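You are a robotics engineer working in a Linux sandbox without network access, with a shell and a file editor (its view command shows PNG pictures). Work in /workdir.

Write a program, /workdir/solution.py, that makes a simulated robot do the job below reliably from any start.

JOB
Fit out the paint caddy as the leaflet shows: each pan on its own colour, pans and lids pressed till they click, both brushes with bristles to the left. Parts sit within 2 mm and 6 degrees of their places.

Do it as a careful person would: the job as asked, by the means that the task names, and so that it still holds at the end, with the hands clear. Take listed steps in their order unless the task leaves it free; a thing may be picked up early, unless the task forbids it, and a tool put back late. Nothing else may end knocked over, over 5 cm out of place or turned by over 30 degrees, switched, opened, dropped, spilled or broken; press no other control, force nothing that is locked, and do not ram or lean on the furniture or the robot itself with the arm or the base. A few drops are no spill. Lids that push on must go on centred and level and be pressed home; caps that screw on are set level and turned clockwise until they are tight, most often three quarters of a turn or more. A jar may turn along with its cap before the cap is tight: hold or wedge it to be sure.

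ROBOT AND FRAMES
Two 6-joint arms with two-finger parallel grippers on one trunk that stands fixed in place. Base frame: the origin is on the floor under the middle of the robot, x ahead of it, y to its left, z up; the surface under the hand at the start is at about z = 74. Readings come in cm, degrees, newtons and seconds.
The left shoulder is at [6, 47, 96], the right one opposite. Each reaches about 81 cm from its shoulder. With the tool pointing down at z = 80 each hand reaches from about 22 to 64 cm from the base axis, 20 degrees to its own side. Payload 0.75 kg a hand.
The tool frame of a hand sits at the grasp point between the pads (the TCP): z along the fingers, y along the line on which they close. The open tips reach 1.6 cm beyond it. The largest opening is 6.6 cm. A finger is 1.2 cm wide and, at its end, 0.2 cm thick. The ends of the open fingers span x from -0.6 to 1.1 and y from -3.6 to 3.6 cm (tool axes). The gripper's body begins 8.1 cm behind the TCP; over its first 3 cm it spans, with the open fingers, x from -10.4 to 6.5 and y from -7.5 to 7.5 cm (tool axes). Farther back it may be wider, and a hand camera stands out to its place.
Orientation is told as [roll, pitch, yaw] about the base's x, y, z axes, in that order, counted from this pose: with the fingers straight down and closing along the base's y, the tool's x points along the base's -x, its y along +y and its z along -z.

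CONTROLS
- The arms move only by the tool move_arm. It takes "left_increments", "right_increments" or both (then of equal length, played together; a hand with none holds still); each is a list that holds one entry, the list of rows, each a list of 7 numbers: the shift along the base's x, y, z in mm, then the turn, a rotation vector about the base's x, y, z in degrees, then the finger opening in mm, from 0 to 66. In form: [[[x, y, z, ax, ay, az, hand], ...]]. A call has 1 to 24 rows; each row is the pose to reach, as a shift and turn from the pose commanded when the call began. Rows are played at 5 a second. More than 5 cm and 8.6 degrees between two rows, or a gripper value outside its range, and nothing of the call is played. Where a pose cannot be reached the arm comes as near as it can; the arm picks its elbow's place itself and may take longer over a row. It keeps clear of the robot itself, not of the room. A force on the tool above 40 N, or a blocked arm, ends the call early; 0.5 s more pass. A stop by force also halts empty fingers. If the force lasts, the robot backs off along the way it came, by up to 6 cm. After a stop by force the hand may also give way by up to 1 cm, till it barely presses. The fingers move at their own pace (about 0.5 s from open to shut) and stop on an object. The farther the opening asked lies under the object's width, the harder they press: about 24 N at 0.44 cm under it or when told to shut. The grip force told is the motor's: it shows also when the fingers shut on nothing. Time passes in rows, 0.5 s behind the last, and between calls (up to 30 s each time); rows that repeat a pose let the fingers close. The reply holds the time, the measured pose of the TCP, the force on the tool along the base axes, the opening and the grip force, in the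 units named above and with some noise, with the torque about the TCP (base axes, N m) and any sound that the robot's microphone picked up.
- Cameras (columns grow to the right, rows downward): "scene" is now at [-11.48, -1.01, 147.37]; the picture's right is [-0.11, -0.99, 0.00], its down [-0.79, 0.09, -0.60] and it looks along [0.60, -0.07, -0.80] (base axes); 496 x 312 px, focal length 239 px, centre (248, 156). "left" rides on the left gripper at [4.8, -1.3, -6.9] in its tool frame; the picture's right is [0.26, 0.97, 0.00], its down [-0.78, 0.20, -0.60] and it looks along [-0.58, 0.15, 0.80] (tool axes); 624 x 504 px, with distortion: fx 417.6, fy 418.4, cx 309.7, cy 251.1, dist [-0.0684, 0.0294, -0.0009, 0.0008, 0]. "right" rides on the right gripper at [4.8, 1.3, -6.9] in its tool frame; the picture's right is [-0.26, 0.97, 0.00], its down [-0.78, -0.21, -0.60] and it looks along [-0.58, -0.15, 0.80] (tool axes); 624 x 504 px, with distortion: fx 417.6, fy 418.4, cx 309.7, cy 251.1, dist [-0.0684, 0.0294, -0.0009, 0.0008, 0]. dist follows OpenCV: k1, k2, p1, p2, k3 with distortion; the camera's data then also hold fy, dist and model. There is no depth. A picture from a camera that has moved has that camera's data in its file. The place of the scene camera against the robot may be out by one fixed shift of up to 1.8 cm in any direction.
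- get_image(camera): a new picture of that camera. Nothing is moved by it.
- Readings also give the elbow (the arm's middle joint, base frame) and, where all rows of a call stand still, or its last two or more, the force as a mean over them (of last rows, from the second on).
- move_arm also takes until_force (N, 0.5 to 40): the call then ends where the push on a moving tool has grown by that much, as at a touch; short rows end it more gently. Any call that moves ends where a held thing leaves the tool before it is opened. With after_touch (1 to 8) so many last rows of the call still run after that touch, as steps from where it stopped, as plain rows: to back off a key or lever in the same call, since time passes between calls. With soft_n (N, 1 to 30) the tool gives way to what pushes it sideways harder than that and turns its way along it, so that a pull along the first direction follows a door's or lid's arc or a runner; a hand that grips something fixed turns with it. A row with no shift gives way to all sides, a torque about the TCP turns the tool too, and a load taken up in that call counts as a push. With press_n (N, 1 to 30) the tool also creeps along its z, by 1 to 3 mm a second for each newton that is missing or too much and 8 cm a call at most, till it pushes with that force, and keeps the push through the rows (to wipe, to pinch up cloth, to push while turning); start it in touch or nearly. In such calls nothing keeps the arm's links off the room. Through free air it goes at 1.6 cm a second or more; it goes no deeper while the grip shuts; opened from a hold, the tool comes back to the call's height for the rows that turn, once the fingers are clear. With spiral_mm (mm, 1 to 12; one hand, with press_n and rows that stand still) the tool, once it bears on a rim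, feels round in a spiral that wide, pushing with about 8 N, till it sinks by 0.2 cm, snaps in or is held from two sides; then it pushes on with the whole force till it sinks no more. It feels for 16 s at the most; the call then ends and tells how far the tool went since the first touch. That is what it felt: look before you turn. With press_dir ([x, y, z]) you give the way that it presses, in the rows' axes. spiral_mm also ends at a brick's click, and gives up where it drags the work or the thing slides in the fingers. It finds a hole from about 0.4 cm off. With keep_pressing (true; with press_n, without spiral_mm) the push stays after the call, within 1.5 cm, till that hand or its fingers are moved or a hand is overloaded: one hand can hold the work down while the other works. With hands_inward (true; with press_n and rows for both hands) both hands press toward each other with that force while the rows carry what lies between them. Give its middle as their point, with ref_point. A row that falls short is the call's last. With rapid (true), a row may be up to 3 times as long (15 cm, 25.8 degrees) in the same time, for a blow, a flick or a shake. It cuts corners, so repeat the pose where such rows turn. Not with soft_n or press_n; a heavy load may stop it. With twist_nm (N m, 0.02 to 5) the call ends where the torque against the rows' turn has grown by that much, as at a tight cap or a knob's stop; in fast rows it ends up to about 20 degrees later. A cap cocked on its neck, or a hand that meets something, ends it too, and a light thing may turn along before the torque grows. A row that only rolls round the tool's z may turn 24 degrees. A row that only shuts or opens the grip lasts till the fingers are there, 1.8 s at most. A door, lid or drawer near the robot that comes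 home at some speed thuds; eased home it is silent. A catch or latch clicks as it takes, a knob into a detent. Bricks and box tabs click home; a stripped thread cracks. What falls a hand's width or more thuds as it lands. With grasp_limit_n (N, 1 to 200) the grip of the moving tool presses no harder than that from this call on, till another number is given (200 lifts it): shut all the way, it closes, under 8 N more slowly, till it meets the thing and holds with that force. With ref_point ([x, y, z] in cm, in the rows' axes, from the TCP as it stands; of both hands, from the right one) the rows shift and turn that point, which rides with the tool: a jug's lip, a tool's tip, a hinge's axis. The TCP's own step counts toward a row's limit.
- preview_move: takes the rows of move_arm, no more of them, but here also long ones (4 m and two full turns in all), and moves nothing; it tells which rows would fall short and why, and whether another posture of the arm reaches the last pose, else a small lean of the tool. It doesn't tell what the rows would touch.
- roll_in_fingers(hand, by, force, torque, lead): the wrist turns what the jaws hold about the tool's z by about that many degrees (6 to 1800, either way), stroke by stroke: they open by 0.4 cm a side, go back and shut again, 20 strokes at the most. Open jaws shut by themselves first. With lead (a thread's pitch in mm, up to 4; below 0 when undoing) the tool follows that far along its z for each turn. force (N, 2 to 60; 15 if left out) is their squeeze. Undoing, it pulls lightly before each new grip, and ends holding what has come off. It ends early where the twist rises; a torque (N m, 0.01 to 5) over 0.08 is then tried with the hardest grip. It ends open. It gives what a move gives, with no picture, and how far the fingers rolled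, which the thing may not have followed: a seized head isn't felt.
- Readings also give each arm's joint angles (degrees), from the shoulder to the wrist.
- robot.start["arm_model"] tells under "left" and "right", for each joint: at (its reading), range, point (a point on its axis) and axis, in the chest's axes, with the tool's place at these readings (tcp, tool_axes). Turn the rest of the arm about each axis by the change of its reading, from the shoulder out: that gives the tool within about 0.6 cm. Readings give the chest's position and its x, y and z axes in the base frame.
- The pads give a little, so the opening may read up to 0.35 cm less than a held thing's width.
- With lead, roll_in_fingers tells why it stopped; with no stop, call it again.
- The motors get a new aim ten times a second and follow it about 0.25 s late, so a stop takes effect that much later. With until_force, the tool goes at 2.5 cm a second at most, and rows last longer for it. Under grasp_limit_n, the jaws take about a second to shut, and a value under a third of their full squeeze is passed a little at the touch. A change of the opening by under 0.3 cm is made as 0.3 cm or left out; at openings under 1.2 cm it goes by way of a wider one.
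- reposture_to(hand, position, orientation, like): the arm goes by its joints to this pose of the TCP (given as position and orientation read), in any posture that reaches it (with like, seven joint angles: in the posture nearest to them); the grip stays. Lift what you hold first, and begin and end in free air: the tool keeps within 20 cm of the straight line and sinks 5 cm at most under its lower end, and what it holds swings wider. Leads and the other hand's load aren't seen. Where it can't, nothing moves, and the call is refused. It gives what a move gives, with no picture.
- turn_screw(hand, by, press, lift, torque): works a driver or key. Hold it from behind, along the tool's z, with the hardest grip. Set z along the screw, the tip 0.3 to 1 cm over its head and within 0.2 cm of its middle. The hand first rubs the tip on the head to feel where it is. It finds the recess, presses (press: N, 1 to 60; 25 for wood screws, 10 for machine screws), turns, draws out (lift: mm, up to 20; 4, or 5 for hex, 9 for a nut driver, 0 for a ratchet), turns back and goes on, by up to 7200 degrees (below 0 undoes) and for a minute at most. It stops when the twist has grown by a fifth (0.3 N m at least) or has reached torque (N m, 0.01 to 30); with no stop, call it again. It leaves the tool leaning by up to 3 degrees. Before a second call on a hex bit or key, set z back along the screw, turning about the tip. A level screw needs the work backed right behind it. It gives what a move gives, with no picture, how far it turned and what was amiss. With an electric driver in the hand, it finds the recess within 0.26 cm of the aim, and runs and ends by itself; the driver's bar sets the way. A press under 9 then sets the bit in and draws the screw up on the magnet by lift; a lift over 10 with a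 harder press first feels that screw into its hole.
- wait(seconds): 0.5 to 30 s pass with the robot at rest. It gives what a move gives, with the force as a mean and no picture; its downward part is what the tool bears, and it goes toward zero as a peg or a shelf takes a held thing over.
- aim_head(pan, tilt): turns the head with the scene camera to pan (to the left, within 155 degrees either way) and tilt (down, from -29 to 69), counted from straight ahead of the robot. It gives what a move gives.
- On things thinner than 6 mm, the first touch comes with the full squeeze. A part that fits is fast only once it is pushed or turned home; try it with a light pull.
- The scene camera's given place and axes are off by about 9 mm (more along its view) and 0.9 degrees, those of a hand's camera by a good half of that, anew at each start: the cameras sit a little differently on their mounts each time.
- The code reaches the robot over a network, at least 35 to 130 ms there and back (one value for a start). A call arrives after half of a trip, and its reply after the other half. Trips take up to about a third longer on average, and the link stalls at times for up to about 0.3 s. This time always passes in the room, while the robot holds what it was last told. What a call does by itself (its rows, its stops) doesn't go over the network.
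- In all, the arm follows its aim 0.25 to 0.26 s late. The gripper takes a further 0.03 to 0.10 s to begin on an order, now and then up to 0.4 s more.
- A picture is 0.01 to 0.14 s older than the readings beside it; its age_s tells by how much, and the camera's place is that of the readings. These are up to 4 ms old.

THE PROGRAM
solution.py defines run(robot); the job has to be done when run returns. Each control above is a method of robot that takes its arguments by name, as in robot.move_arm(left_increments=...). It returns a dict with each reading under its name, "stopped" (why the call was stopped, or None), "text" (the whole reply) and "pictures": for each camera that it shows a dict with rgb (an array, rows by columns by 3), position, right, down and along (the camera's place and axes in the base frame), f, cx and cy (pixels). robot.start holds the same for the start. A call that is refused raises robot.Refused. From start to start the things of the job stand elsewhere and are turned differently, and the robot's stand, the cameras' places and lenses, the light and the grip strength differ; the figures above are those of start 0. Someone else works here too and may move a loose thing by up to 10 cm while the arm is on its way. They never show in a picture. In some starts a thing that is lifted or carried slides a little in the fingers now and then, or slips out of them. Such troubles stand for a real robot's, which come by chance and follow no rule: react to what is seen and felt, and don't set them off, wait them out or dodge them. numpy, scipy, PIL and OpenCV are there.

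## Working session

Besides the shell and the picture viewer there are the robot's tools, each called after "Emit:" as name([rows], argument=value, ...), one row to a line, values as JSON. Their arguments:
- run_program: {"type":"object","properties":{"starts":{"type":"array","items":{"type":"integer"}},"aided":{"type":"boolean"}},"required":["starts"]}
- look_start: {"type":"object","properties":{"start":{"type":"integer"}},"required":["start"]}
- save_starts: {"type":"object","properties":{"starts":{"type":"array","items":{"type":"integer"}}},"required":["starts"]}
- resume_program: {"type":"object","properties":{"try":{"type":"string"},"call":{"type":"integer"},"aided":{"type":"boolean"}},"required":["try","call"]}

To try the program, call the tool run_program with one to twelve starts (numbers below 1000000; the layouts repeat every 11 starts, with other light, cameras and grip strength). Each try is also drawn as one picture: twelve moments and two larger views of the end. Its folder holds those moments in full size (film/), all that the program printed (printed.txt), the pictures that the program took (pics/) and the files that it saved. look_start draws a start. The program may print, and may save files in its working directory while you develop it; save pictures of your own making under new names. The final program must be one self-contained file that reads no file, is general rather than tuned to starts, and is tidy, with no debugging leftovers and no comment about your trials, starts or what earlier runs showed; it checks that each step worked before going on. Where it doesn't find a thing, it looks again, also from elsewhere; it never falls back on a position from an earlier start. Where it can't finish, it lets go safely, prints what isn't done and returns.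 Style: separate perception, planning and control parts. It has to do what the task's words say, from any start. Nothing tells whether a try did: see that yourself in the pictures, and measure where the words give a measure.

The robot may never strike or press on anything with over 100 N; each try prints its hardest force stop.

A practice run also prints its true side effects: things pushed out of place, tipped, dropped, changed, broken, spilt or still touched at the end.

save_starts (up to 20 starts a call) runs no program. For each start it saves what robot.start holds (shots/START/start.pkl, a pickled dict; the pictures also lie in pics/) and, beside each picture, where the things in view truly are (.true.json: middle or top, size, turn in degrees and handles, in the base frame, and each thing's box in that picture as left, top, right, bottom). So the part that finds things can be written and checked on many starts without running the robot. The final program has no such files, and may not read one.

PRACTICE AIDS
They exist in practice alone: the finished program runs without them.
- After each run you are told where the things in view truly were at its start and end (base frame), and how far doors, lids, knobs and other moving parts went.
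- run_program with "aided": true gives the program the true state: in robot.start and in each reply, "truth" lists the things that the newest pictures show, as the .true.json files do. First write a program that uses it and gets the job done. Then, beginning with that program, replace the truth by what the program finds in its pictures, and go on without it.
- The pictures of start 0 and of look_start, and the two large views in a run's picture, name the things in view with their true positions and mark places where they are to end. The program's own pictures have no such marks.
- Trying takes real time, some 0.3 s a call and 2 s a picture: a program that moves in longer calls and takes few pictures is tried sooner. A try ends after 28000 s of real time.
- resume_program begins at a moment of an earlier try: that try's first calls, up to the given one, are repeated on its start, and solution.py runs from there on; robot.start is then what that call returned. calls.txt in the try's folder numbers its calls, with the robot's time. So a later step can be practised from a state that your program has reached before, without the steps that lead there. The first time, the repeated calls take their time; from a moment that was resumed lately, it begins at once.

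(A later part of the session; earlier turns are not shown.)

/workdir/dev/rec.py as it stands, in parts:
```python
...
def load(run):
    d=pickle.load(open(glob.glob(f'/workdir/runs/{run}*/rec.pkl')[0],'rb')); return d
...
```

```bash
cd /workdir && cat src/d_caddy.py src/e_parts.py; cat dev/brief.sh
```

```text
# ======================================================================================
# Perception: the caddy, and calibrating the arms by it
# ======================================================================================

def search_caddy(view, cell=0.5):
    """Likely poses of the caddy anywhere on the table, the best first."""
    xs, ys = np.arange(0, 100, cell), np.arange(-70, 70, cell)
    pixels = view.project(np.stack(np.broadcast_arrays(xs[:, None], ys[None], CADDY_Z), -1))
    seen, clear = np.log(view.sample(view.rgb, pixels) + DARK_LEVEL), view.shows(pixels)
    points, wanted = caddy_patches()
    kinds, which = np.unique(wanted, axis=0, return_inverse=True)
    gains = [(likeness(seen, kind) * clear).astype(np.float32) for kind in kinds]
    pad, found = int(21 / cell), []
    for yaw in range(0, 360, 4):
        cells = (carry(flat_pose(0, 0, 0, yaw), points)[:, :2] / cell).round().astype(int) + pad
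        score = sum(gains[k][i:i + len(xs) - 2 * pad, j:j + len(ys) - 2 * pad] for (i, j), k in zip(cells, which.ravel()))
        i, j = np.unravel_index(score.argmax(), score.shape)
        found.append((score[i, j], flat_pose(xs[i + pad], ys[j + pad], CADDY_Z, yaw)))
    poses = []
    for _, caddy in sorted(found, key=lambda item: -item[0]):
        if all(abs(wrapped(yaw_of(caddy) - yaw_of(other))) > 30 for other in poses):
            poses.append(caddy)
    return poses[:2]


def find_leaflet(view):
    """The pose of the leaflet's foot, with x pointing behind it, if the view shows its white sheet."""
    red, _, blue = np.moveaxis(np.log(view.smooth + DARK_LEVEL) - tone("table"), -1, 0)
    white = cv2.morphologyEx(((blue - red > 0.04) & (blue > 0.05)).astype(np.uint8), cv2.MORPH_CLOSE, np.ones((3, 3)))
    count, labels, boxes, _ = cv2.connectedComponentsWithStats(white)
    if count < 2:
        return None
    pixels = np.argwhere(labels == 1 + boxes[1:, 4].argmax())[:, ::-1]
    left, right = view.on_level([pixels[(pixels @ way).argmax()] for way in ((-1, 1), (1, 1))], TABLE_Z)
    if abs(np.linalg.norm(left - right) - LEAFLET[0]) > 8:
        return None
    return flat_pose(*(left + right) / 2, np.degrees(np.arctan2(right[0] - left[0], left[1] - right[1])))


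def sight_caddy(view, guess, filled=()):
    """Fits the caddy to a picture from a camera whose pose is known only roughly."""
    start, _ = match_patches(view, caddy_patches(filled), guess, 80, (-8, -4, 0, 4, 8), (0.92, 1, 1.08))
    fit = fit_edges(view, lambda eye: caddy_edges(eye, filled), start, [2, 2, 2, 5, 5, 5], (12, 9, 7, 5, 4, 3, 2))
    return fit if fit.share > 0.62 and fit.share * fit.count > 150 else None


def find_caddy(view, guess, filled=()):
    """The better fit of the caddy, from the guess or from a search of the whole picture; None if neither suits."""
    fits = [sight_caddy(view, start, filled) for start in (guess, search_caddy(view)[0])]
    return max(filter(None, fits), key=lambda fit: fit.share, default=None)


def track_caddy(view, caddy, filled):
    """Fits the caddy, with parts in these places, where it has moved but little."""
    starts = [caddy] + [shifted(caddy, step * way) for step in (0.3, 0.7) for way in heading(np.arange(6) * 60.0 + 100 * step)]
    return best_fit(view, lambda eye: caddy_edges(eye, filled), starts, [0.3, 0.3, 0.06, 0.2, 0.2, 0.7],
                    (12, 8, 5, 4, 3, 2), levelled(caddy), enough=0.75)


def levelled(caddy):
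    return flat_pose(*caddy[:2, 3], CADDY_Z, yaw_of(caddy))


class Sight:
    """The caddy as an arm's camera saw it: the joint readings, the caddy's pose from the camera, and how much a miss weighs."""

    def __init__(self, arm, view, fit):
        self.arm, self.angles, self.seen = arm, arm.read_angles, inverse(view.pose) @ fit.pose
        lever = np.eye(6)
        lever[:3, 3:] = np.cross(np.eye(3), fit.pose[:3, 3] - view.eye).T * np.pi / 180
        spread = 4 * fit.covariance + lever @ np.diag([0.03] * 3 + [0.06] * 3) ** 2 @ lever.T
        self.weight = np.linalg.inv(np.linalg.cholesky(spread))

    def caddy(self, offsets, mount):
        return self.arm.chain.forward(self.angles + offsets) @ mount @ self.seen


class Calibration:
    """The arms' joint offsets and camera mounts that suit the sights best, if the caddy was moved before the one at split."""
    OWN_SPREAD = [2.5] * 6 + [0.7] * 6 + [0.2] * 3      # joints, mount, and what an arm's view of the caddy stays off by
    MOVE_COST = 30.0

    def __init__(self, sights, split=0):
        self.sights, self.split = sights, split
        self.arms = list(dict.fromkeys(sight.arm for sight in sights))
        self.rough = [sight.caddy(0, sight.arm.read_mount) for sight in (sights[0], sights[-1])]
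        self.spread = np.array(self.OWN_SPREAD * len(self.arms) + [5, 5, 10] * 2)
        values = np.zeros(len(self.spread))
        for outlier in (300.0, 20.0):
            values = least_squares(self.misses, values, args=(outlier,), x_scale=self.spread, max_nfev=8).x
        self.cost = (self.misses(values, outlier) ** 2).sum() + self.MOVE_COST * (split > 0)
        self.offsets, self.mounts, caddies = self.unpack(values)
        self.first, self.last = caddies[-1][int(split == 0)], caddies[-1][1]

    def unpack(self, values):
        own = values[:-6].reshape(-1, len(self.OWN_SPREAD))
        mounts = [arm.read_mount @ nudge(v[6:12]) for arm, v in zip(self.arms, own)]
        caddies = [[flat_pose(*(rough[:2, 3] + step[:2]), CADDY_Z, yaw_of(rough) + step[2])
                    for rough, step in zip(self.rough, values[-6:].reshape(2, 3) + v[12:])] for v in own]
        return own[:, :6], mounts, caddies

    def misses(self, values, outlier):
        offsets, mounts, caddies = self.unpack(values)
        rows = []
        for number, sight in enumerate(self.sights):
            k = self.arms.index(sight.arm)
            miss = sight.weight @ gap(caddies[k][int(number >= self.split)], sight.caddy(offsets[k], mounts[k]))
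            size = miss @ miss / outlier + 1e-9
            rows.append(miss * np.sqrt(np.log1p(size) / size))
        return np.r_[np.ravel(rows), values / self.spread]


def calibrate(sights):
    """Sets the arms' joint offsets and camera mounts so that the sights agree."""
    best = Calibration(sights)
    if best.cost > Calibration.MOVE_COST + 2 * len(sights):
        best = min([best] + [Calibration(sights, split) for split in range(1, len(sights))], key=lambda other: other.cost)
    for arm, offsets, mount in zip(best.arms, best.offsets, best.mounts):
        arm.offsets, arm.mount = offsets, mount
    return best
# ======================================================================================
# Perception: the loose parts
# ======================================================================================

CELL = 0.125
PLAN_Z = TABLE_Z + PAN_HEIGHT
ON_TABLE = [1.0, 1.0, 0.04, 0.02, 0.02, 20]
SIGHT_RANGE = 60.0
LEAST_SHARE = {"cup": 0.5, "dish": 0.52, "lid": 0.55, "white": 0.6, "brush": 0.55}                # 0.7 for the rest
LEAST_SHARE_PLACED = {"cup": 0.64, "dish": 0.58, "lid": 0.73, "white": 0.62, "brush": 0.45}    # 0.85 for the rest


@dataclass(eq=False)
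class Part:
    """A loose part: a pan's colour or another kind, its pose, how well it fitted and from how far it was seen."""
    kind: str
    pose: np.ndarray
    share: float = 1.0
    distance: float = 0.0

    @property
    def place(self):
        return self.pose[:3, 3]

    def overlaps(self, other):
        return np.linalg.norm((self.place - other.place)[:2]) < sum(1.9 if p.kind in ROUND else 1.0 for p in (self, other))


class Plan:
    """A part of a picture, redrawn as if seen from straight above, with the strength of its edges in 18 directions."""
    PAD = 28

    def __init__(self, view, low, high):
        self.view, self.low = view, np.asarray(low, float) - self.PAD * CELL
        count = ((np.asarray(high) - low) / CELL).astype(int) + 2 * self.PAD + 1
        points = self.points(np.stack(np.meshgrid(*map(np.arange, count), indexing="ij"), -1))
        pixels = view.project(points)
        nearest = np.linalg.norm(points - view.eye, axis=2).min()
        blurred = cv2.GaussianBlur(view.rgb, (0, 0), max(0.6, 0.45 * CELL * view.focal[0] / nearest))
        self.tones = np.log(view.sample(blurred, pixels) + DARK_LEVEL)
        self.clear = cv2.erode(view.shows(pixels).astype(np.uint8), np.ones((3, 3))) > 0
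        dx, dy = (cv2.Sobel(self.tones, -1, *order) / 4 for order in ((0, 1), (1, 0)))
        xx, xy, yy = ((a * b).sum(2) for a, b in ((dx, dx), (dx, dy), (dy, dy)))
        sizes = [np.sqrt(np.abs(c * c * xx + 2 * c * s * xy + s * s * yy))
                 for c, s, _ in heading(np.arange(18) * 10.0).astype(np.float32)]
        rises = [np.maximum(sizes[k] - 1.5 * sizes[k - 9], 0) * self.clear for k in range(18)]
        self.edges = [rise / (rise + 0.04) for rise in rises]

    def points(self, cells):
        cells = np.asarray(cells, float)
        return np.concatenate([self.low + CELL * cells, np.full(cells.shape[:-1] + (1,), PLAN_Z)], -1)

    def at_height(self, cells, z):
        eye = self.view.eye
        return eye + (self.points(cells) - eye) * (eye[2] - z) / (eye[2] - PLAN_Z)

    def match(self, outline, z):
        """For each cell, how well the edges of a level outline at height z show with its middle there."""
        scale = (self.view.eye[2] - PLAN_Z) / (self.view.eye[2] - z)
        cells = np.clip((outline.points[:, :2] * scale / CELL).round().astype(int), -self.PAD, self.PAD) + self.PAD
        ways = (np.degrees(np.arctan2(outline.across[:, 1], outline.across[:, 0])) / 10).round().astype(int) % 18
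        rows, columns = np.array(self.clear.shape) - 2 * self.PAD
        score = np.zeros((rows, columns), np.float32)
        for (i, j), way in zip(cells, ways):
            score += self.edges[way][i:i + rows, j:j + columns]
        return np.pad(score / len(cells), self.PAD)


def peaks_of(score, least, apart):
    size = 2 * int(apart / CELL) + 1
    cells = np.argwhere((score >= cv2.dilate(score, np.ones((size, size)))) & (score > least))
    return cells[np.argsort(-score[tuple(cells.T)])]


def tone_at(view, points):
    """The middling tone at those of the points that show, or None if few do."""
    pixels = view.project(points)
    pixels = pixels[view.shows(pixels)]
    if len(pixels) < 0.5 * len(points):
        return None
    return np.median(np.log(view.sample(view.smooth, pixels) + DARK_LEVEL), axis=0)


def colour_miss(seen, name):
    """How far a tone lies from what a colour looks like in shade, in light or with a sheen on it."""
    colour = np.array(PALETTE[name], float)
    shaded = colour * SHADOW ** np.linspace(0, 1.5, 7)[:, None]
    shiny = (colour ** 2.2 + np.linspace(0, 0.48, 7)[:, None] ** 2.2 * np.array(PALETTE["white"]) ** 2.2) ** (1 / 2.2)
    miss = seen - np.log(np.r_[shaded, shiny] + DARK_LEVEL)
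    return np.min(np.linalg.norm(chroma(miss), axis=1) + 0.5 * np.maximum(np.abs(miss.mean(1)) - 0.08, 0))


def paint_colour(view, pan):
    """The colour of the paint in a pan at this pose, if it shows plainly."""
    seen = tone_at(view, carry(pan, grid((0, 0), PAINT * 0.7, PAN_HEIGHT, (4, 6))))
    if seen is None:
        return None
    miss, colour = min((colour_miss(seen, colour), colour) for colour in COLOURS)
    return colour if miss < 0.28 else None


def table_share(view, points):
    """The share of the points, among those that show, that look like the table top in light or shade."""
    pixels = view.project(points)
    pixels = pixels[view.shows(pixels)]
    if len(pixels) < 5:
        return 0.0
    red, green, blue = np.log(view.sample(view.smooth, pixels) + DARK_LEVEL).T - tone("table")[:, None]
    warmth = red - blue
    return np.mean((warmth > -0.04) & (warmth < 0.1 - 0.5 * np.minimum(green, -0.1))
                   & (np.abs(green - 0.6 * red - 0.4 * blue) < 0.06))


def pan_guesses(plan):
    top = rectangle_edges((0, 0), (PAN + PAINT) / 2, 0, "rim", None, 0.3, 0.25)
    scores = np.array([plan.match(top.moved(flat_pose(0, 0, 0, yaw)), PLAN_Z) for yaw in range(0, 180, 10)])
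    for i, j in peaks_of(scores.max(0), 0.52, 0.7):
        guess = flat_pose(*plan.points((i, j))[:2], TABLE_Z, 10 * scores[:, i, j].argmax())
        colour = paint_colour(plan.view, guess)
        if colour and (colour != "white" or scores[:, i, j].max() > 0.68):
            yield colour, guess


def round_guesses(plan):
    for kind, (radius, height, bore) in ROUND.items():
        rim = joined([circle_edges((0, 0), r, 0, kind, None, 36) for r in (radius, bore) if r])
        for cell in peaks_of(plan.match(rim, TABLE_Z + height), 0.48, 0.6):
            guess = flat_pose(*plan.at_height(cell, TABLE_Z + height)[:2], TABLE_Z, 0)
            seen = tone_at(plan.view, carry(guess, grid((0, 0), (1.1, 1.1), height, (5, 5))))
            if seen is not None and (likeness(seen, tone("lid")) > 0.1 if kind == "lid" else np.linalg.norm(chroma(seen)) < 0.25):
                yield kind, guess


def redness(tones):
    red, green, blue = np.moveaxis(tones, -1, 0)
    return red - green - np.maximum(green - blue, 0)


def brush_guesses(plan):
    _, labels, boxes, _ = cv2.connectedComponentsWithStats(((redness(plan.tones) > 0.4) & plan.clear).astype(np.uint8))
    for label in np.flatnonzero(boxes[1:, 4] * CELL ** 2 > 3) + 1:
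        points = plan.at_height(np.argwhere(labels == label), RACK_Z)
        middle = points.mean(0)
        axis, side, _ = np.linalg.svd(points - middle, full_matrices=False)[2]
        if not 4 < np.ptp(points @ axis) < 12 or np.std(points @ side) > 0.55:
            continue
        for way in (axis, -axis):
            place = middle + way * (((points - middle) @ way).max() - FERRULE[0])
            guess = flat_pose(*place, np.degrees(np.arctan2(way[1], way[0])))
            steel, hair = (tone_at(plan.view, carry(guess, grid((x, 0), (0.4, 0.15), 0.1, (5, 3)))) for x in (4.4, 6.2))
            if steel is not None and hair is not None and hair[0] - hair[2] > max(0.35, steel[0] - steel[2] + 0.25):
                yield "brush", guess


def fit_part(view, kind, guess):
    """The part at about this pose, if its edges show there and the table shows round it."""
    place = guess[:3, 3]
    ring = place + np.concatenate([heading(np.arange(24) * 15.0) * r for r in ((8, 9) if kind == "brush" else (3.3, 4.0))])
    if table_share(view, ring + UP) < 0.5:
        return None
    distance = np.linalg.norm(view.eye - place)
    reach = int(np.clip((240 if kind == "brush" else 85) / distance, 3, 14))
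    onward = unit((place - view.eye) * (1, 1, 0))
    fit = best_fit(view, part_shape(kind), [shifted(guess, onward * d) for d in (0, 0.2, -0.2, 0.4)], ON_TABLE,
                   (reach, (reach + 2) // 2, 3, 2))
    return Part(kind, fit.pose, fit.share, distance) if fit.share > LEAST_SHARE.get(kind, 0.7) else None


def fit_brush(view, kind, guess):
    """The brush at about this pose on its rack or, if only the table shows beside it and it fits better so, on the table."""
    racked = fit_part(view, kind, guess)
    sides = [tone_at(view, carry(guess, grid((-1, y), (3, 0.25), 0, (12, 3)))) for y in (-1.5, 1.5)]
    if any(side is not None and side[0] - side[2] > 0.42 for side in sides):
        return racked
    sight = carry(guess, (FERRULE[0], 0, 0)) - view.eye
    lying = fit_part(view, kind, shifted(guess, sight * RACK_RISE / -sight[2]))
    return lying if lying and (not racked or lying.share > racked.share + 0.05) else racked


def find_parts(view, caddy, around=None, within=SIGHT_RANGE):
    """The parts that the view shows standing on the table or lying on the rack, near the point given or anywhere."""
    points = table_points(*WORK_AREA, 1.5)
    near = np.linalg.norm((points - (view.eye if around is None else around))[:, :2], axis=1) < within
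    points = points[near & in_sight(view, points)]
    if not len(points):
        return []
    plan = Plan(view, points[:, :2].min(0) - 1, points[:, :2].max(0) + 1)
    found = [(fit_brush if kind == "brush" else fit_part)(view, kind, guess)
             for kind, guess in (*pan_guesses(plan), *round_guesses(plan), *brush_guesses(plan))
             if off_caddy(caddy, guess[:3, 3]) > 0 and in_sight(view, guess[None, :3, 3])[0]]
    parts = []
    for part in sorted(filter(None, found), key=lambda part: -part.share):
        if not any(part.overlaps(other) for other in parts):
            parts.append(part)
    return parts


def fit_held(view, kind, held, buried):
    """The pose, in the tool's frame, of the part that the fingers hold about there."""
    own = view.unmasked().seen_from(inverse(view.tool) @ view.pose)
    middle = body_of(kind).mean(0)
    starts = [held] + [shifted(held, (x, 0, z)) for x, z in ((0.2, 0), (-0.2, 0), (0, 0.25), (0, -0.25), (0.45, 0), (-0.45, 0))]
    starts += [held @ pose(middle, turn([0, angle, 0])) @ pose(-middle) for angle in (10, -10, 20, -20, 35, -35, 50, -50)]
    return best_fit(own, part_shape(kind, None, buried, True), starts, [0.4, 0.3, 0.3, 1, 8, 1], (12, 8, 5, 3, 2), held, 0.85)


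def brush_shift(view, brush):
    """How far along its axis a brush lies from this pose, told by where its red handle ends; None if that does not show."""
    xs = np.arange(-2.4, 2.4, 0.02)
    toward = unit(carry(inverse(brush), view.eye) * [0, 1, 1])
    angles = np.radians(np.linspace(-55, 55, 11))[:, None]
    out = np.cos(angles) * toward + np.sin(angles) * np.cross(toward, (1, 0, 0))
    pixels = view.project(carry(brush, np.outer(FERRULE[0] + xs, (1, 0, 0)) + HANDLE[1][-1] * out[:, None]))
    red = np.median(redness(np.log(view.sample(view.smooth, pixels) + DARK_LEVEL)), axis=0)
    drops = np.convolve(red, np.r_[-np.linspace(0, 1, 20), np.linspace(1, 0, 20)] / 10, "valid")
    inside = view.unmasked().shows(pixels).all(0)[20:-19]
    best = np.argmax(drops * inside)
    return xs[best + 19] + 0.01 if drops[best] * inside[best] > 0.28 else None


def fit_placed(view, caddy, place):
    """The pose, from its place on, of the part that lies about there, or None."""
    own = view.seen_from(inverse(caddy @ place.pose) @ view.pose)
    if place.kind == "brush":
        shift = brush_shift(own, np.eye(4))
        if shift is None:
            return None
        starts, prior = [pose((shift, 0, 0))], [0.003, 0.2, 0.01, 0.01, 0.05, 2]
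    else:
        starts = [np.eye(4)] + [pose((*way[:2], z)) for z in (0, 0.4) for way in 0.3 * heading(np.arange(4) * 90.0)]
        prior = [0.4, 0.4, 0.3, 3, 3, 3]
    fit = best_fit(own, part_shape(place.kind, None, place.buried), starts, prior, (10, 7, 5, 3, 2), starts[0], 0.88)
    return fit.pose if fit.share > LEAST_SHARE_PLACED.get(place.kind, 0.85) and -0.4 < fit.pose[2, 3] < 1.2 else None


def off_caddy(caddy, points):
    """How far the points lie outside the board's outline."""
    return np.linalg.norm(np.maximum(np.abs(carry(inverse(caddy), points)[..., :2]) - BOARD, 0), axis=-1)


def in_sight(view, points):
    """Which points lie in the picture, near and steeply enough to tell what stands there."""
    sight = view.eye - points
    distance = np.linalg.norm(sight, axis=1)
    return (distance < SIGHT_RANGE) & (sight[:, 2] > 0.55 * distance) & view.shows(view.project(points))


#!/bin/bash
# usage: brief.sh RUN
cd /workdir
for d in runs/$1*/; do echo -n "$(basename $d): "; grep -E "\] (press|enter|tamp|set_down|drag|find_in|true_up) " $d/trace.txt | awk '{ if($3=="TROUBLE") printf "[!%s]",$2; else if($2=="press") printf "%s", ($4=="True"?"C":"p"); else if($2=="enter") printf "%s ", ($(NF-2)=="True"?"":"x"); else if($2=="tamp") printf "T%s ",($4=="True"?"":"x"); else if($2=="set_down") printf "s "; else if($2=="drag") printf "D "; else if($2=="find_in") printf "%s ",($4=="sits=True"?".":"?") }'; echo; done
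```

```bash
cd /workdir && ls runs | tail -5; grep -n -B8 -A10 "blocked" runs/025*36*/trace.txt | cut -c1-330; cat dev/rec.py
```

```text
024_start41
024_start42
024_start43
025_start36
025_start41
7-[76] CHECKPOINT stock 76
8-[78] close_look lid(26.7,-11.8) s0.88 d45 -> lid(26.7,-11.9) s0.69 d18
9-[81] take lid w4.51 lean 0 skew 0 off [-0.05  0.   -0.12]
10-[86] set_down lid(27.0,-19.5) s1.00 d60
11-[88] close_look lid(54.1,-10.5) s0.98 d49 -> lid(54.1,-10.3) s0.90 d18
12-[91] take lid w4.6 lean 15 skew 0 off [0.03 0.   0.04]
13-[96] set_down lid(54.1,-27.1) s1.00 d60
14-[99] sight (45.84,10.76,75.80,34.8) truth [([45.3, 10.9], 35.0)]
15:[105]    TEXT stopped in row 10 (left hand): the arm was blocked; the commanded pose is now the measured one ['stopped in row 10 (left hand): the arm was blocked; the commanded pose is now the measured one']
16:[108] drag TROUBLE the left arm was stopped in row 10 (left hand): the arm was blocked; the commanded pose is now the measured one
17-[110] sight (38.40,2.85,75.80,-50.8) truth [([37.9, 3.0], -50.0)]
18-[112] sight (38.33,2.80,75.80,-50.7) truth [([37.9, 3.0], -50.0)]
19-[123] drag left got (34.40,2.42,75.80,-85.9)
20-[124] sight (34.44,2.45,75.80,-82.4) truth [([34.0, 2.6], -82.0)]
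21-[126] sight (34.42,2.43,75.80,-82.5) truth [([34.0, 2.6], -82.0)]
22-[135] drag left got (34.05,2.51,75.80,-87.8)
23-[136] sight (34.13,2.39,75.80,-86.8) truth [([33.7, 2.6], -86.0)]
24-[136] CHECKPOINT home 136
25-[138] close_look white(55.4,53.5) s0.68 d51 -> white(55.4,53.4) s1.00 d18
26-[141] take white w3.09 lean 0 skew 0 off [-0.01  0.    0.06]
"""dev only: logging robot wrapper, view store, checkpoints"""
import sys,time,pickle,json,glob,os; sys.path.insert(0,'/workdir/dev')
import core
from core import *
cv2.setNumThreads(1)
np.set_printoptions(precision=2,suppress=True,linewidth=220)
def extra(o): return [x for x in o['text'].split('\n') if x and not x.startswith(('t:','left_','right_','chest','head','left joints','right joints'))]
class Rec:
    now=None
    def __init__(s,robot,first=0): s.r=robot; s.start=robot.start; s.Refused=robot.Refused; s.log=[]; s.views=[]; s.n=first; s.tag=''; s.known={}; s.last=robot.start; Rec.now=s; s.note(robot.start)
    def note(s,o):
        if 'truth' in o: s.truth=o['truth']
        for t in o.get('truth',[]): s.known[(t['name'],round(t['centre'][0]),round(t['centre'][1]))]=t
    def __getattr__(s,n):
        if n.startswith('__') or n=='truth': raise AttributeError(n)
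        def f(**kw):
            t=time.time(); o=getattr(s.r,n)(**kw); s.n+=1; s.note(o); s.last=o
            s.log.append((s.n,n,kw,{k:v for k,v in o.items() if k!='pictures'},time.time()-t)); 
            if n=='get_image': s.pic=o['pictures'][kw['camera']]
            return o
        return f
    def save(s,**more): pickle.dump(dict(log=s.log,views=s.views,known=list(s.known.values()),start={k:v for k,v in s.start.items() if k!='pictures'},**more),open('rec.pkl','wb'))
_look=Arm.look
def look(self):
    v=_look(self); r=Rec.now
    if r:
        v.index=r.n
        r.views.append(dict(index=r.n,tag=r.tag,side=self.side,pose=v.pose,tool=v.tool,width=self.width,white=self.white,read_angles=self.read_angles,margin=self.finger_margin,truth=r.last.get('truth'),
            pic={k:x for k,x in r.pic.items() if k!='rgb'},jpg=cv2.imencode('.png',r.pic['rgb'])[1]))
    return v
Arm.look=look
def load(run):
    d=pickle.load(open(glob.glob(f'/workdir/runs/{run}*/rec.pkl')[0],'rb')); return d
def view_of(d):
    v=View(dict(d['pic'],rgb=cv2.imdecode(d['jpg'],1)),d['white']); v.__dict__.update({k:d[k] for k in('index','tag','side','pose','tool','width','read_angles','truth')})
    for hull in finger_hulls(v.width): v.blank(carry(v.tool,hull),d['margin'])
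    return v
def kind_of(t):
    n=t['name']
    return 'lid' if 'lid' in n else 'cup' if 'cup' in n else 'dish' if 'dish' in n else 'brush' if 'brush' in n else n.split()[0] if 'pan' in n else 'caddy' if 'caddy' in n else None
```

```bash
cd /workdir && grep -n -B12 -A12 "tamp" runs/025*41*/trace.txt | cut -c1-330
```

```text
191-[405] CHECKPOINT done16 405
192-[407] close_look lid(60.9,-36.7) s1.00 d23 -> lid(60.9,-36.8) s0.73 d18
193-[410] take lid w4.57 lean 0 skew 0 off [ 0.08  0.   -0.05]
194-[410] CHECKPOINT held17 410
195-[412] watch caddy (33.92,2.42,75.86,-89.5) s0.83 n262 held [ 0.34 -0.02  1.88] [-0.2  0.3  0. ] s0.90 rel [0.36 0.11 1.59 0.2  5.39 0.19] T[]
196-[418] press 9.0 False F[2.3, 3.0, 4.0] rel [ 0.25  0.14 -0.22 -0.03  0.07  0.78]
197-[419] watch caddy (33.89,2.38,75.87,-89.3) s0.77 n191 held [ 0.44 -0.03  1.1 ] [ 1.2 11.4 -0.3] s0.84 rel [ 0.17  0.14 -0.3  -1.39 10.97  0.85] T[]
198-[419] enter lid [1. 0.] True sunk 0.30
199-[422] fill lid None
200-[423] watch caddy (33.92,2.40,75.86,-89.5) s0.69 n547
201-[423] find_in lid sits=False [ 0.22  0.16  0.17 -0.78  0.78 -0.02] s0.74 T[] [([33.4, 2.7], -89.0)]
202-[427]    TEXT stopped in row 10 (right hand): the force on the tool passed its limit at 42 N (the readings are from after the stop); the commanded pose is now the measured one ['stopped in row 10 (right hand): the force on the tool passed its limit at 42 N (the readings are from after the stop); the commanded pose is now the
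203:[427] tamp TROUBLE the right arm was stopped in row 10 (right hand): the force on the tool passed its limit at 42 N (the readings are from after the stop); the commanded pose is now the measured one
204-[427] fill TROUBLE the right arm was stopped in row 10 (right hand): the force on the tool passed its limit at 42 N (the readings are from after the stop); the commanded pose is now the measured one
205-[429] sight (33.96,2.42,75.80,-89.7) truth [([33.4, 2.7], -89.0)]
206-[431] watch caddy (33.91,2.41,75.86,-89.5) s0.70 n542
207-[431] find_in lid sits=True [-0.02  0.09  0.12 -0.12  0.08  0.  ] s0.95 T[] [([33.4, 2.7], -89.0)]
208-[436]    TEXT None ['heard: snap']
209:[439] tamp lid True
210-[439] fill lid True
211-[439] CHECKPOINT done17 439
212-[441] close_look brush(70.2,-31.9) s0.97 d21 -> brush(70.1,-31.9) s0.82 d17
213-[445] take brush w1.0 lean 27 skew 0.0 off [ 0.07  0.   -0.05]
214-[445] CHECKPOINT held18 445
215-[447] watch caddy (33.97,2.42,75.88,-89.6) s0.96 n117 rel [ 0.05  0.35  1.18  0.03 -0.21  0.3 ] T[(78.5, 90)]
216-[451] press 5.0 False F[-6.1, -16.3, 1.9] rel [-0.09 -0.02 -0.31  0.18  0.51 -0.01]
217-[452] watch caddy (33.98,2.40,75.88,-89.6) s0.92 n66 rel [-0.08 -0.01 -1.15  0.19  0.47  0.04] T[(76.1, 90)]
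218-[452] true_up shift -0.009999999999997797 rel [-0.01  0.    0.    0.    0.    0.  ]
219-[452] enter brush [0. 0.] True sunk 0.85
220-[455] fill brush None
221-[456] watch caddy (33.98,2.40,75.85,-89.6) s0.96 n290
```

```bash
cd /workdir && cat > tmp/v1.py <<'E'
import sys; sys.path.insert(0,'/workdir/dev')
from rec import *
run=sys.argv[1]; a,b=int(sys.argv[2]),int(sys.argv[3]); side=sys.argv[4]
d=load(run)
for n,name,kw,o,t in d['log']:
    if a<=n<=b:
        rows=kw.get(side+'_increments',[[]])[0]
        print(n,name,len(rows),o['t'] if 't' in o else '',o.get(side+'_position'),o.get(side+'_orientation'),'F',o.get(side+'_wrist_force'),o.get(side+'_ft_torque'),'w',o.get(side+'_grip_width'),o.get(side+'_joint angles'),o.get(side+'_elbow'),o.get('stopped'))
        if len(sys.argv)>5 and rows: print(np.array(rows).round(1))
E
python tmp/v1.py 025_start36 99 108 left; python tmp/v1.py 025_start36 104 105 left 1; python tmp/v1.py 025_start41 423 439 right;  python tmp/v1.py 025_start41 427 427 right 1;  python tmp/v1.py 025_start41 436 436 right 1
```

```text
99 get_image 0  None None F None None w None None None None
100 move_arm 5 207.5 [44.29, 10.11, 78.2] [-0.7, 1.8, -57.6] F [-3.6, 2.1, 3.1] [0.13, 0.2, 0.04] w 5.59 [43.8, 49.6, 0.0, 65.5, 0.3, 66.8, -13.9] [25.29, 28.49, 110.88] None
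101 move_arm 5 209.1 [44.33, 10.05, 77.11] [-0.7, 1.7, -57.6] F [-5.8, 5.8, 6.3] [0.04, 0.26, -0.03] w 5.59 [43.8, 50.8, 0.0, 65.5, 0.3, 65.6, -13.9] [25.48, 28.29, 110.41] None
102 move_arm 1 210.1 [44.28, 9.93, 77.1] [-0.7, 1.6, -57.7] F [-0.2, 0.7, 9.4] [-0.07, 0.5, -0.02] w 3.69 [44.0, 50.8, 0.0, 65.5, 0.3, 65.5, -13.8] [25.4, 28.21, 110.41] None
103 move_arm 19 214.6 [36.11, 2.0, 77.23] [-0.5, 0.9, -70.2] F [9.7, -14.0, -2.4] [0.17, 0.2, 0.82] w 3.92 [56.1, 51.9, 0.0, 63.0, 0.2, 66.1, -14.2] [21.2, 24.31, 109.81] None
104 move_arm 18 218.7 [36.0, 3.73, 77.35] [-1.2, 0.0, -129.9] F [4.7, -8.4, -1.7] [-0.14, -0.09, 1.18] w 4.63 [55.1, 48.8, 0.0, 68.9, 0.3, 63.4, -74.9] [21.09, 25.29, 111.29] None
105 move_arm 18 221.3 [36.58, 4.33, 77.36] [-1.1, -0.7, -153.4] F [-3.7, 4.8, -1.4] [-0.07, -0.13, 0.3] w 3.98 [54.2, 48.5, 0.0, 69.5, 0.5, 63.1, -99.5] [21.39, 25.6, 111.39] stopped in row 10 (left hand): the arm was blocked; the commanded pose is now the measured one
106 move_arm 1 222.3 [36.54, 4.29, 77.36] [-1.0, -0.6, -155.0] F [2.6, -3.3, 0.1] [0.14, 0.21, 0.04] w 5.56 [54.3, 48.5, 0.0, 69.5, 0.4, 63.1, -100.9] [21.39, 25.6, 111.39] None
107 move_arm 6 224.2 [36.36, 4.31, 81.47] [-1.2, -0.6, -156.4] F [3.4, -5.2, -6.3] [-0.25, -0.1, 0.04] w 5.56 [54.5, 44.5, 0.0, 68.7, 0.3, 68.2, -102.1] [20.71, 26.41, 113.19] None
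108 move_arm 4 225.6 [36.39, 4.43, 85.05] [-1.3, -0.7, -155.9] F [1.9, -2.4, -5.7] [-0.18, -0.24, -0.04] w 6.57 [54.3, 41.4, 0.0, 67.1, 0.4, 72.8, -101.7] [20.19, 27.21, 114.59] None
104 move_arm 18 218.7 [36.0, 3.73, 77.35] [-1.2, 0.0, -129.9] F [4.7, -8.4, -1.7] [-0.14, -0.09, 1.18] w 4.63 [55.1, 48.8, 0.0, 68.9, 0.3, 63.4, -74.9] [21.09, 25.29, 111.29] None
[[ -0.5   1.   -0.1   0.   -0.   -3.5  27.2]
 [ -0.9   2.   -0.2   0.1  -0.1  -6.9  27.2]
 [  0.3   4.1  -0.2   0.1  -0.1 -10.2  27.2]
 [ -0.    5.1  -0.3   0.2  -0.1 -13.7  27.2]
 [ -0.3   6.2  -0.4   0.2  -0.1 -17.1  27.2]
 [ -0.5   7.3  -0.5   0.2  -0.2 -20.6  27.2]
 [ -0.6   8.4  -0.5   0.3  -0.2 -24.1  27.2]
 [ -0.7   9.5  -0.6   0.3  -0.2 -27.5  27.2]
 [ -0.7  10.6  -0.7   0.3  -0.2 -31.   27.2]
 [ -0.6  11.8  -0.7   0.4  -0.3 -34.5  27.2]
 [ -0.5  12.9  -0.8   0.4  -0.3 -37.9  27.2]
 [ -0.3  13.9  -0.9   0.5  -0.3 -41.4  27.2]
 [ -0.   15.   -0.9   0.5  -0.3 -44.9  27.2]
 [  0.3  16.1  -1.    0.5  -0.3 -48.3  27.2]
 [  0.7  17.1  -1.    0.6  -0.4 -51.8  27.2]
 [  1.2  18.1  -1.1   0.6  -0.4 -55.3  27.2]
 [  1.7  19.1  -1.1   0.6  -0.4 -58.7  27.2]
 [  2.2  20.1  -1.2   0.7  -0.4 -62.2  27.2]]
105 move_arm 18 221.3 [36.58, 4.33, 77.36] [-1.1, -0.7, -153.4] F [-3.7, 4.8, -1.4] [-0.07, -0.13, 0.3] w 3.98 [54.2, 48.5, 0.0, 69.5, 0.5, 63.1, -99.5] [21.39, 25.6, 111.39] stopped in row 10 (left hand): the arm was blocked; the commanded pose is now the measured one
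[[  0.6   0.9  -0.    0.   -0.   -3.5  27.2]
 [  1.3   1.8  -0.1   0.1  -0.   -6.9  27.2]
 [  2.    2.6  -0.1   0.1  -0.1 -10.4  27.2]
 [  2.8   3.4  -0.1   0.1  -0.1 -13.9  27.2]
 [  3.6   4.1  -0.1   0.2  -0.1 -17.3  27.2]
 [  4.5   4.8  -0.2   0.2  -0.1 -20.8  27.2]
 [  5.4   5.4  -0.2   0.3  -0.1 -24.3  27.2]
 [  6.3   6.   -0.2   0.3  -0.2 -27.7  27.2]
 [  7.3   6.5  -0.2   0.3  -0.2 -31.2  27.2]
 [ 10.6   3.6   3.2  -0.1  -0.8 -34.7  27.2]
 [ 11.2   4.7   3.2   0.1  -0.6 -38.1  27.2]
 [ 12.2   5.1   3.2   0.2  -0.6 -41.6  27.2]
 [ 10.7   8.9 -10.4   1.    0.6 -45.1  27.2]
 [-17.4   5.6  -7.8   0.5   2.4 -44.7  27.2]
 [-25.9   6.   -8.    0.5   2.4 -44.7  27.2]
 [-34.4   6.3  -8.1   0.5   2.4 -44.7  27.2]
 [-42.8   6.6  -8.2   0.6   2.4 -44.6  27.2]
 [-42.8   6.6  -8.2   0.6   2.4 -44.6  27.2]]
423 get_image 0  None None F None None w None None None None
424 move_arm 3 708.4 [39.2, -8.57, 84.98] [-1.9, 0.6, 94.7] F [0.4, 0.9, 3.2] [-0.11, 0.24, -0.03] w 0.0 [49.9, 36.8, 0.0, 75.7, -2.0, 66.6, -44.2] [20.71, -29.6, 116.39] None
425 move_arm 6 710.1 [39.32, -8.6, 81.48] [-1.9, 1.0, 94.9] F [0.5, 1.9, 4.5] [-0.2, 0.21, -0.01] w 0.0 [49.8, 40.2, 0.0, 76.9, -2.3, 62.4, -44.1] [21.39, -28.72, 115.1] None
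426 move_arm 10 712.7 [39.48, -8.53, 81.41] [-2.0, 0.4, 95.0] F [-0.7, 0.2, 17.4] [-0.5, 0.14, 0.0] w 0.0 [49.6, 40.2, 0.0, 77.0, -2.0, 61.7, -44.5] [21.51, -28.79, 115.12] None
427 move_arm 12 715.1 [39.35, -8.4, 81.53] [-2.3, 0.5, 95.0] F [0.5, 1.2, 1.4] [-0.14, 0.21, -0.1] w 0.0 [50.0, 40.0, 0.0, 77.1, -2.3, 61.7, -44.0] [21.38, -28.71, 115.09] stopped in row 10 (right hand): the force on the tool passed its limit at 42 N (the readings are from after the stop); the commanded pose is now the measured one
428 move_arm 7 717.1 [32.32, -2.89, 91.87] [-6.2, -3.3, 112.6] F [1.5, 1.6, -6.0] [0.21, -0.11, 0.01] w 6.6 [59.6, 29.4, 0.0, 75.1, -1.3, 68.6, -52.5] [16.09, -29.79, 119.19] None
429 get_image 0  None None F None None w None None None None
430 move_arm 5 719.2 [39.51, -8.78, 87.87] [-2.1, 0.9, 94.4] F [-7.9, -9.0, 0.1] [0.23, -0.12, -0.03] w 6.6 [49.6, 34.9, 0.0, 73.4, -2.2, 71.0, -44.1] [20.29, -30.19, 117.2] None
431 get_image 0  None None F None None w None None None None
432 move_arm 3 721.5 [39.48, -8.66, 84.73] [-1.7, 1.1, 94.8] F [1.3, 0.2, 3.8] [-0.28, 0.12, -0.02] w 0.0 [49.6, 37.6, 0.0, 74.9, -2.1, 67.2, -44.3] [20.88, -29.49, 116.11] None
433 move_arm 6 723.3 [39.36, -8.59, 81.61] [-1.6, 1.0, 95.0] F [1.5, 1.2, 4.2] [-0.25, 0.14, 0.03] w 0.0 [49.8, 40.2, 0.0, 76.5, -2.1, 62.9, -44.3] [21.4, -28.69, 115.1] None
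434 move_arm 2 724.2 [39.28, -8.66, 81.18] [-1.7, 0.9, 94.9] F [2.4, 2.7, 1.8] [-0.25, 0.08, 0.02] w 0.0 [49.8, 40.3, 0.0, 77.2, -2.1, 61.9, -44.3] [21.52, -28.7, 115.0] None
435 move_arm 2 725.2 [39.28, -8.65, 81.34] [-1.6, 1.0, 95.0] F [0.0, 1.6, -5.8] [0.16, -0.25, 0.0] w 0.0 [49.8, 40.3, 0.0, 76.9, -2.1, 62.4, -44.3] [21.52, -28.7, 115.0] None
436 move_arm 10 727.8 [39.33, -8.58, 80.87] [-1.9, 0.4, 94.8] F [-0.4, -1.3, 6.9] [-0.03, 0.05, -0.06] w 0.0 [49.7, 40.5, 0.0, 77.6, -1.9, 60.9, -44.3] [21.52, -28.7, 115.0] None
437 move_arm 1 728.5 [39.35, -8.59, 80.87] [-2.0, 0.4, 94.9] F [1.1, 0.8, 7.6] [-0.02, 0.17, -0.07] w 0.0 [49.7, 40.5, 0.0, 77.6, -2.0, 60.9, -44.3] [21.52, -28.7, 115.0] None
438 move_arm 6 730.3 [39.37, -8.62, 85.33] [-2.0, 0.5, 94.6] F [2.1, 3.0, -5.7] [0.13, -0.24, 0.04] w 0.0 [49.7, 36.6, 0.0, 75.4, -1.9, 67.0, -44.2] [20.71, -29.68, 116.52] None
439 move_arm 4 731.6 [39.4, -8.73, 88.71] [-2.2, 0.3, 94.7] F [1.1, 0.1, -4.8] [0.14, -0.22, 0.02] w 6.58 [49.6, 33.9, 0.0, 73.3, -1.9, 71.4, -44.5] [19.99, -30.51, 117.61] None
427 move_arm 12 715.1 [39.35, -8.4, 81.53] [-2.3, 0.5, 95.0] F [0.5, 1.2, 1.4] [-0.14, 0.21, -0.1] w 0.0 [50.0, 40.0, 0.0, 77.1, -2.3, 61.7, -44.0] [21.38, -28.71, 115.09] stopped in row 10 (right hand): the force on the tool passed its limit at 42 N (the readings are from after the stop); the commanded pose is now the measured one
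[[ -0.2   1.8   2.4   0.2  -0.3   0.1   0. ]
 [ -1.8  -0.   -2.4  -0.3   0.1   0.1   0. ]
 [ -1.8  -0.   -2.4  -0.3   0.1   0.1   0. ]
 [ -4.2  -2.8  -9.4  -1.    0.7   0.1   0. ]
 [ -6.6  -5.7 -16.4  -1.8   1.3   0.1   0. ]
 [ -9.1  -8.6 -23.3  -2.5   2.    0.1   0. ]
 [-11.7 -11.7 -30.1  -3.2   2.6   0.1   0. ]
 [-12.6 -12.7 -32.4  -3.4   2.8   0.1   0. ]
 [-12.6 -12.7 -32.4  -3.4   2.8   0.1   0. ]
 [-12.6 -12.7 -32.4  -3.4   2.8   0.1   0. ]
 [ -6.2  -5.2 -15.2  -1.6   1.2   0.1   0. ]
 [ -1.    0.9   0.   -0.1  -0.1   0.1   0. ]]
436 move_arm 10 727.8 [39.33, -8.58, 80.87] [-1.9, 0.4, 94.8] F [-0.4, -1.3, 6.9] [-0.03, 0.05, -0.06] w 0.0 [49.7, 40.5, 0.0, 77.6, -1.9, 60.9, -44.3] [21.52, -28.7, 115.0] None
[[ -3.8  -4.9 -23.7  -1.3   1.2  -0.2   0. ]
 [ -5.4  -6.7 -28.4  -1.8   1.6  -0.2   0. ]
 [ -5.4  -6.7 -28.4  -1.8   1.6  -0.2   0. ]
 [ -7.8  -9.5 -35.5  -2.5   2.2  -0.2   0. ]
 [-10.2 -12.3 -42.5  -3.3   2.8  -0.2   0. ]
 [-12.8 -15.3 -49.4  -4.    3.5  -0.2   0. ]
 [-12.8 -15.3 -49.4  -4.    3.5  -0.2   0. ]
 [-12.8 -15.3 -49.4  -4.    3.5  -0.2   0. ]
 [ -8.2  -9.9 -36.7  -2.7   2.3  -0.2   0. ]
 [ -4.6  -5.8 -26.1  -1.6   1.4  -0.2   0. ]]
```

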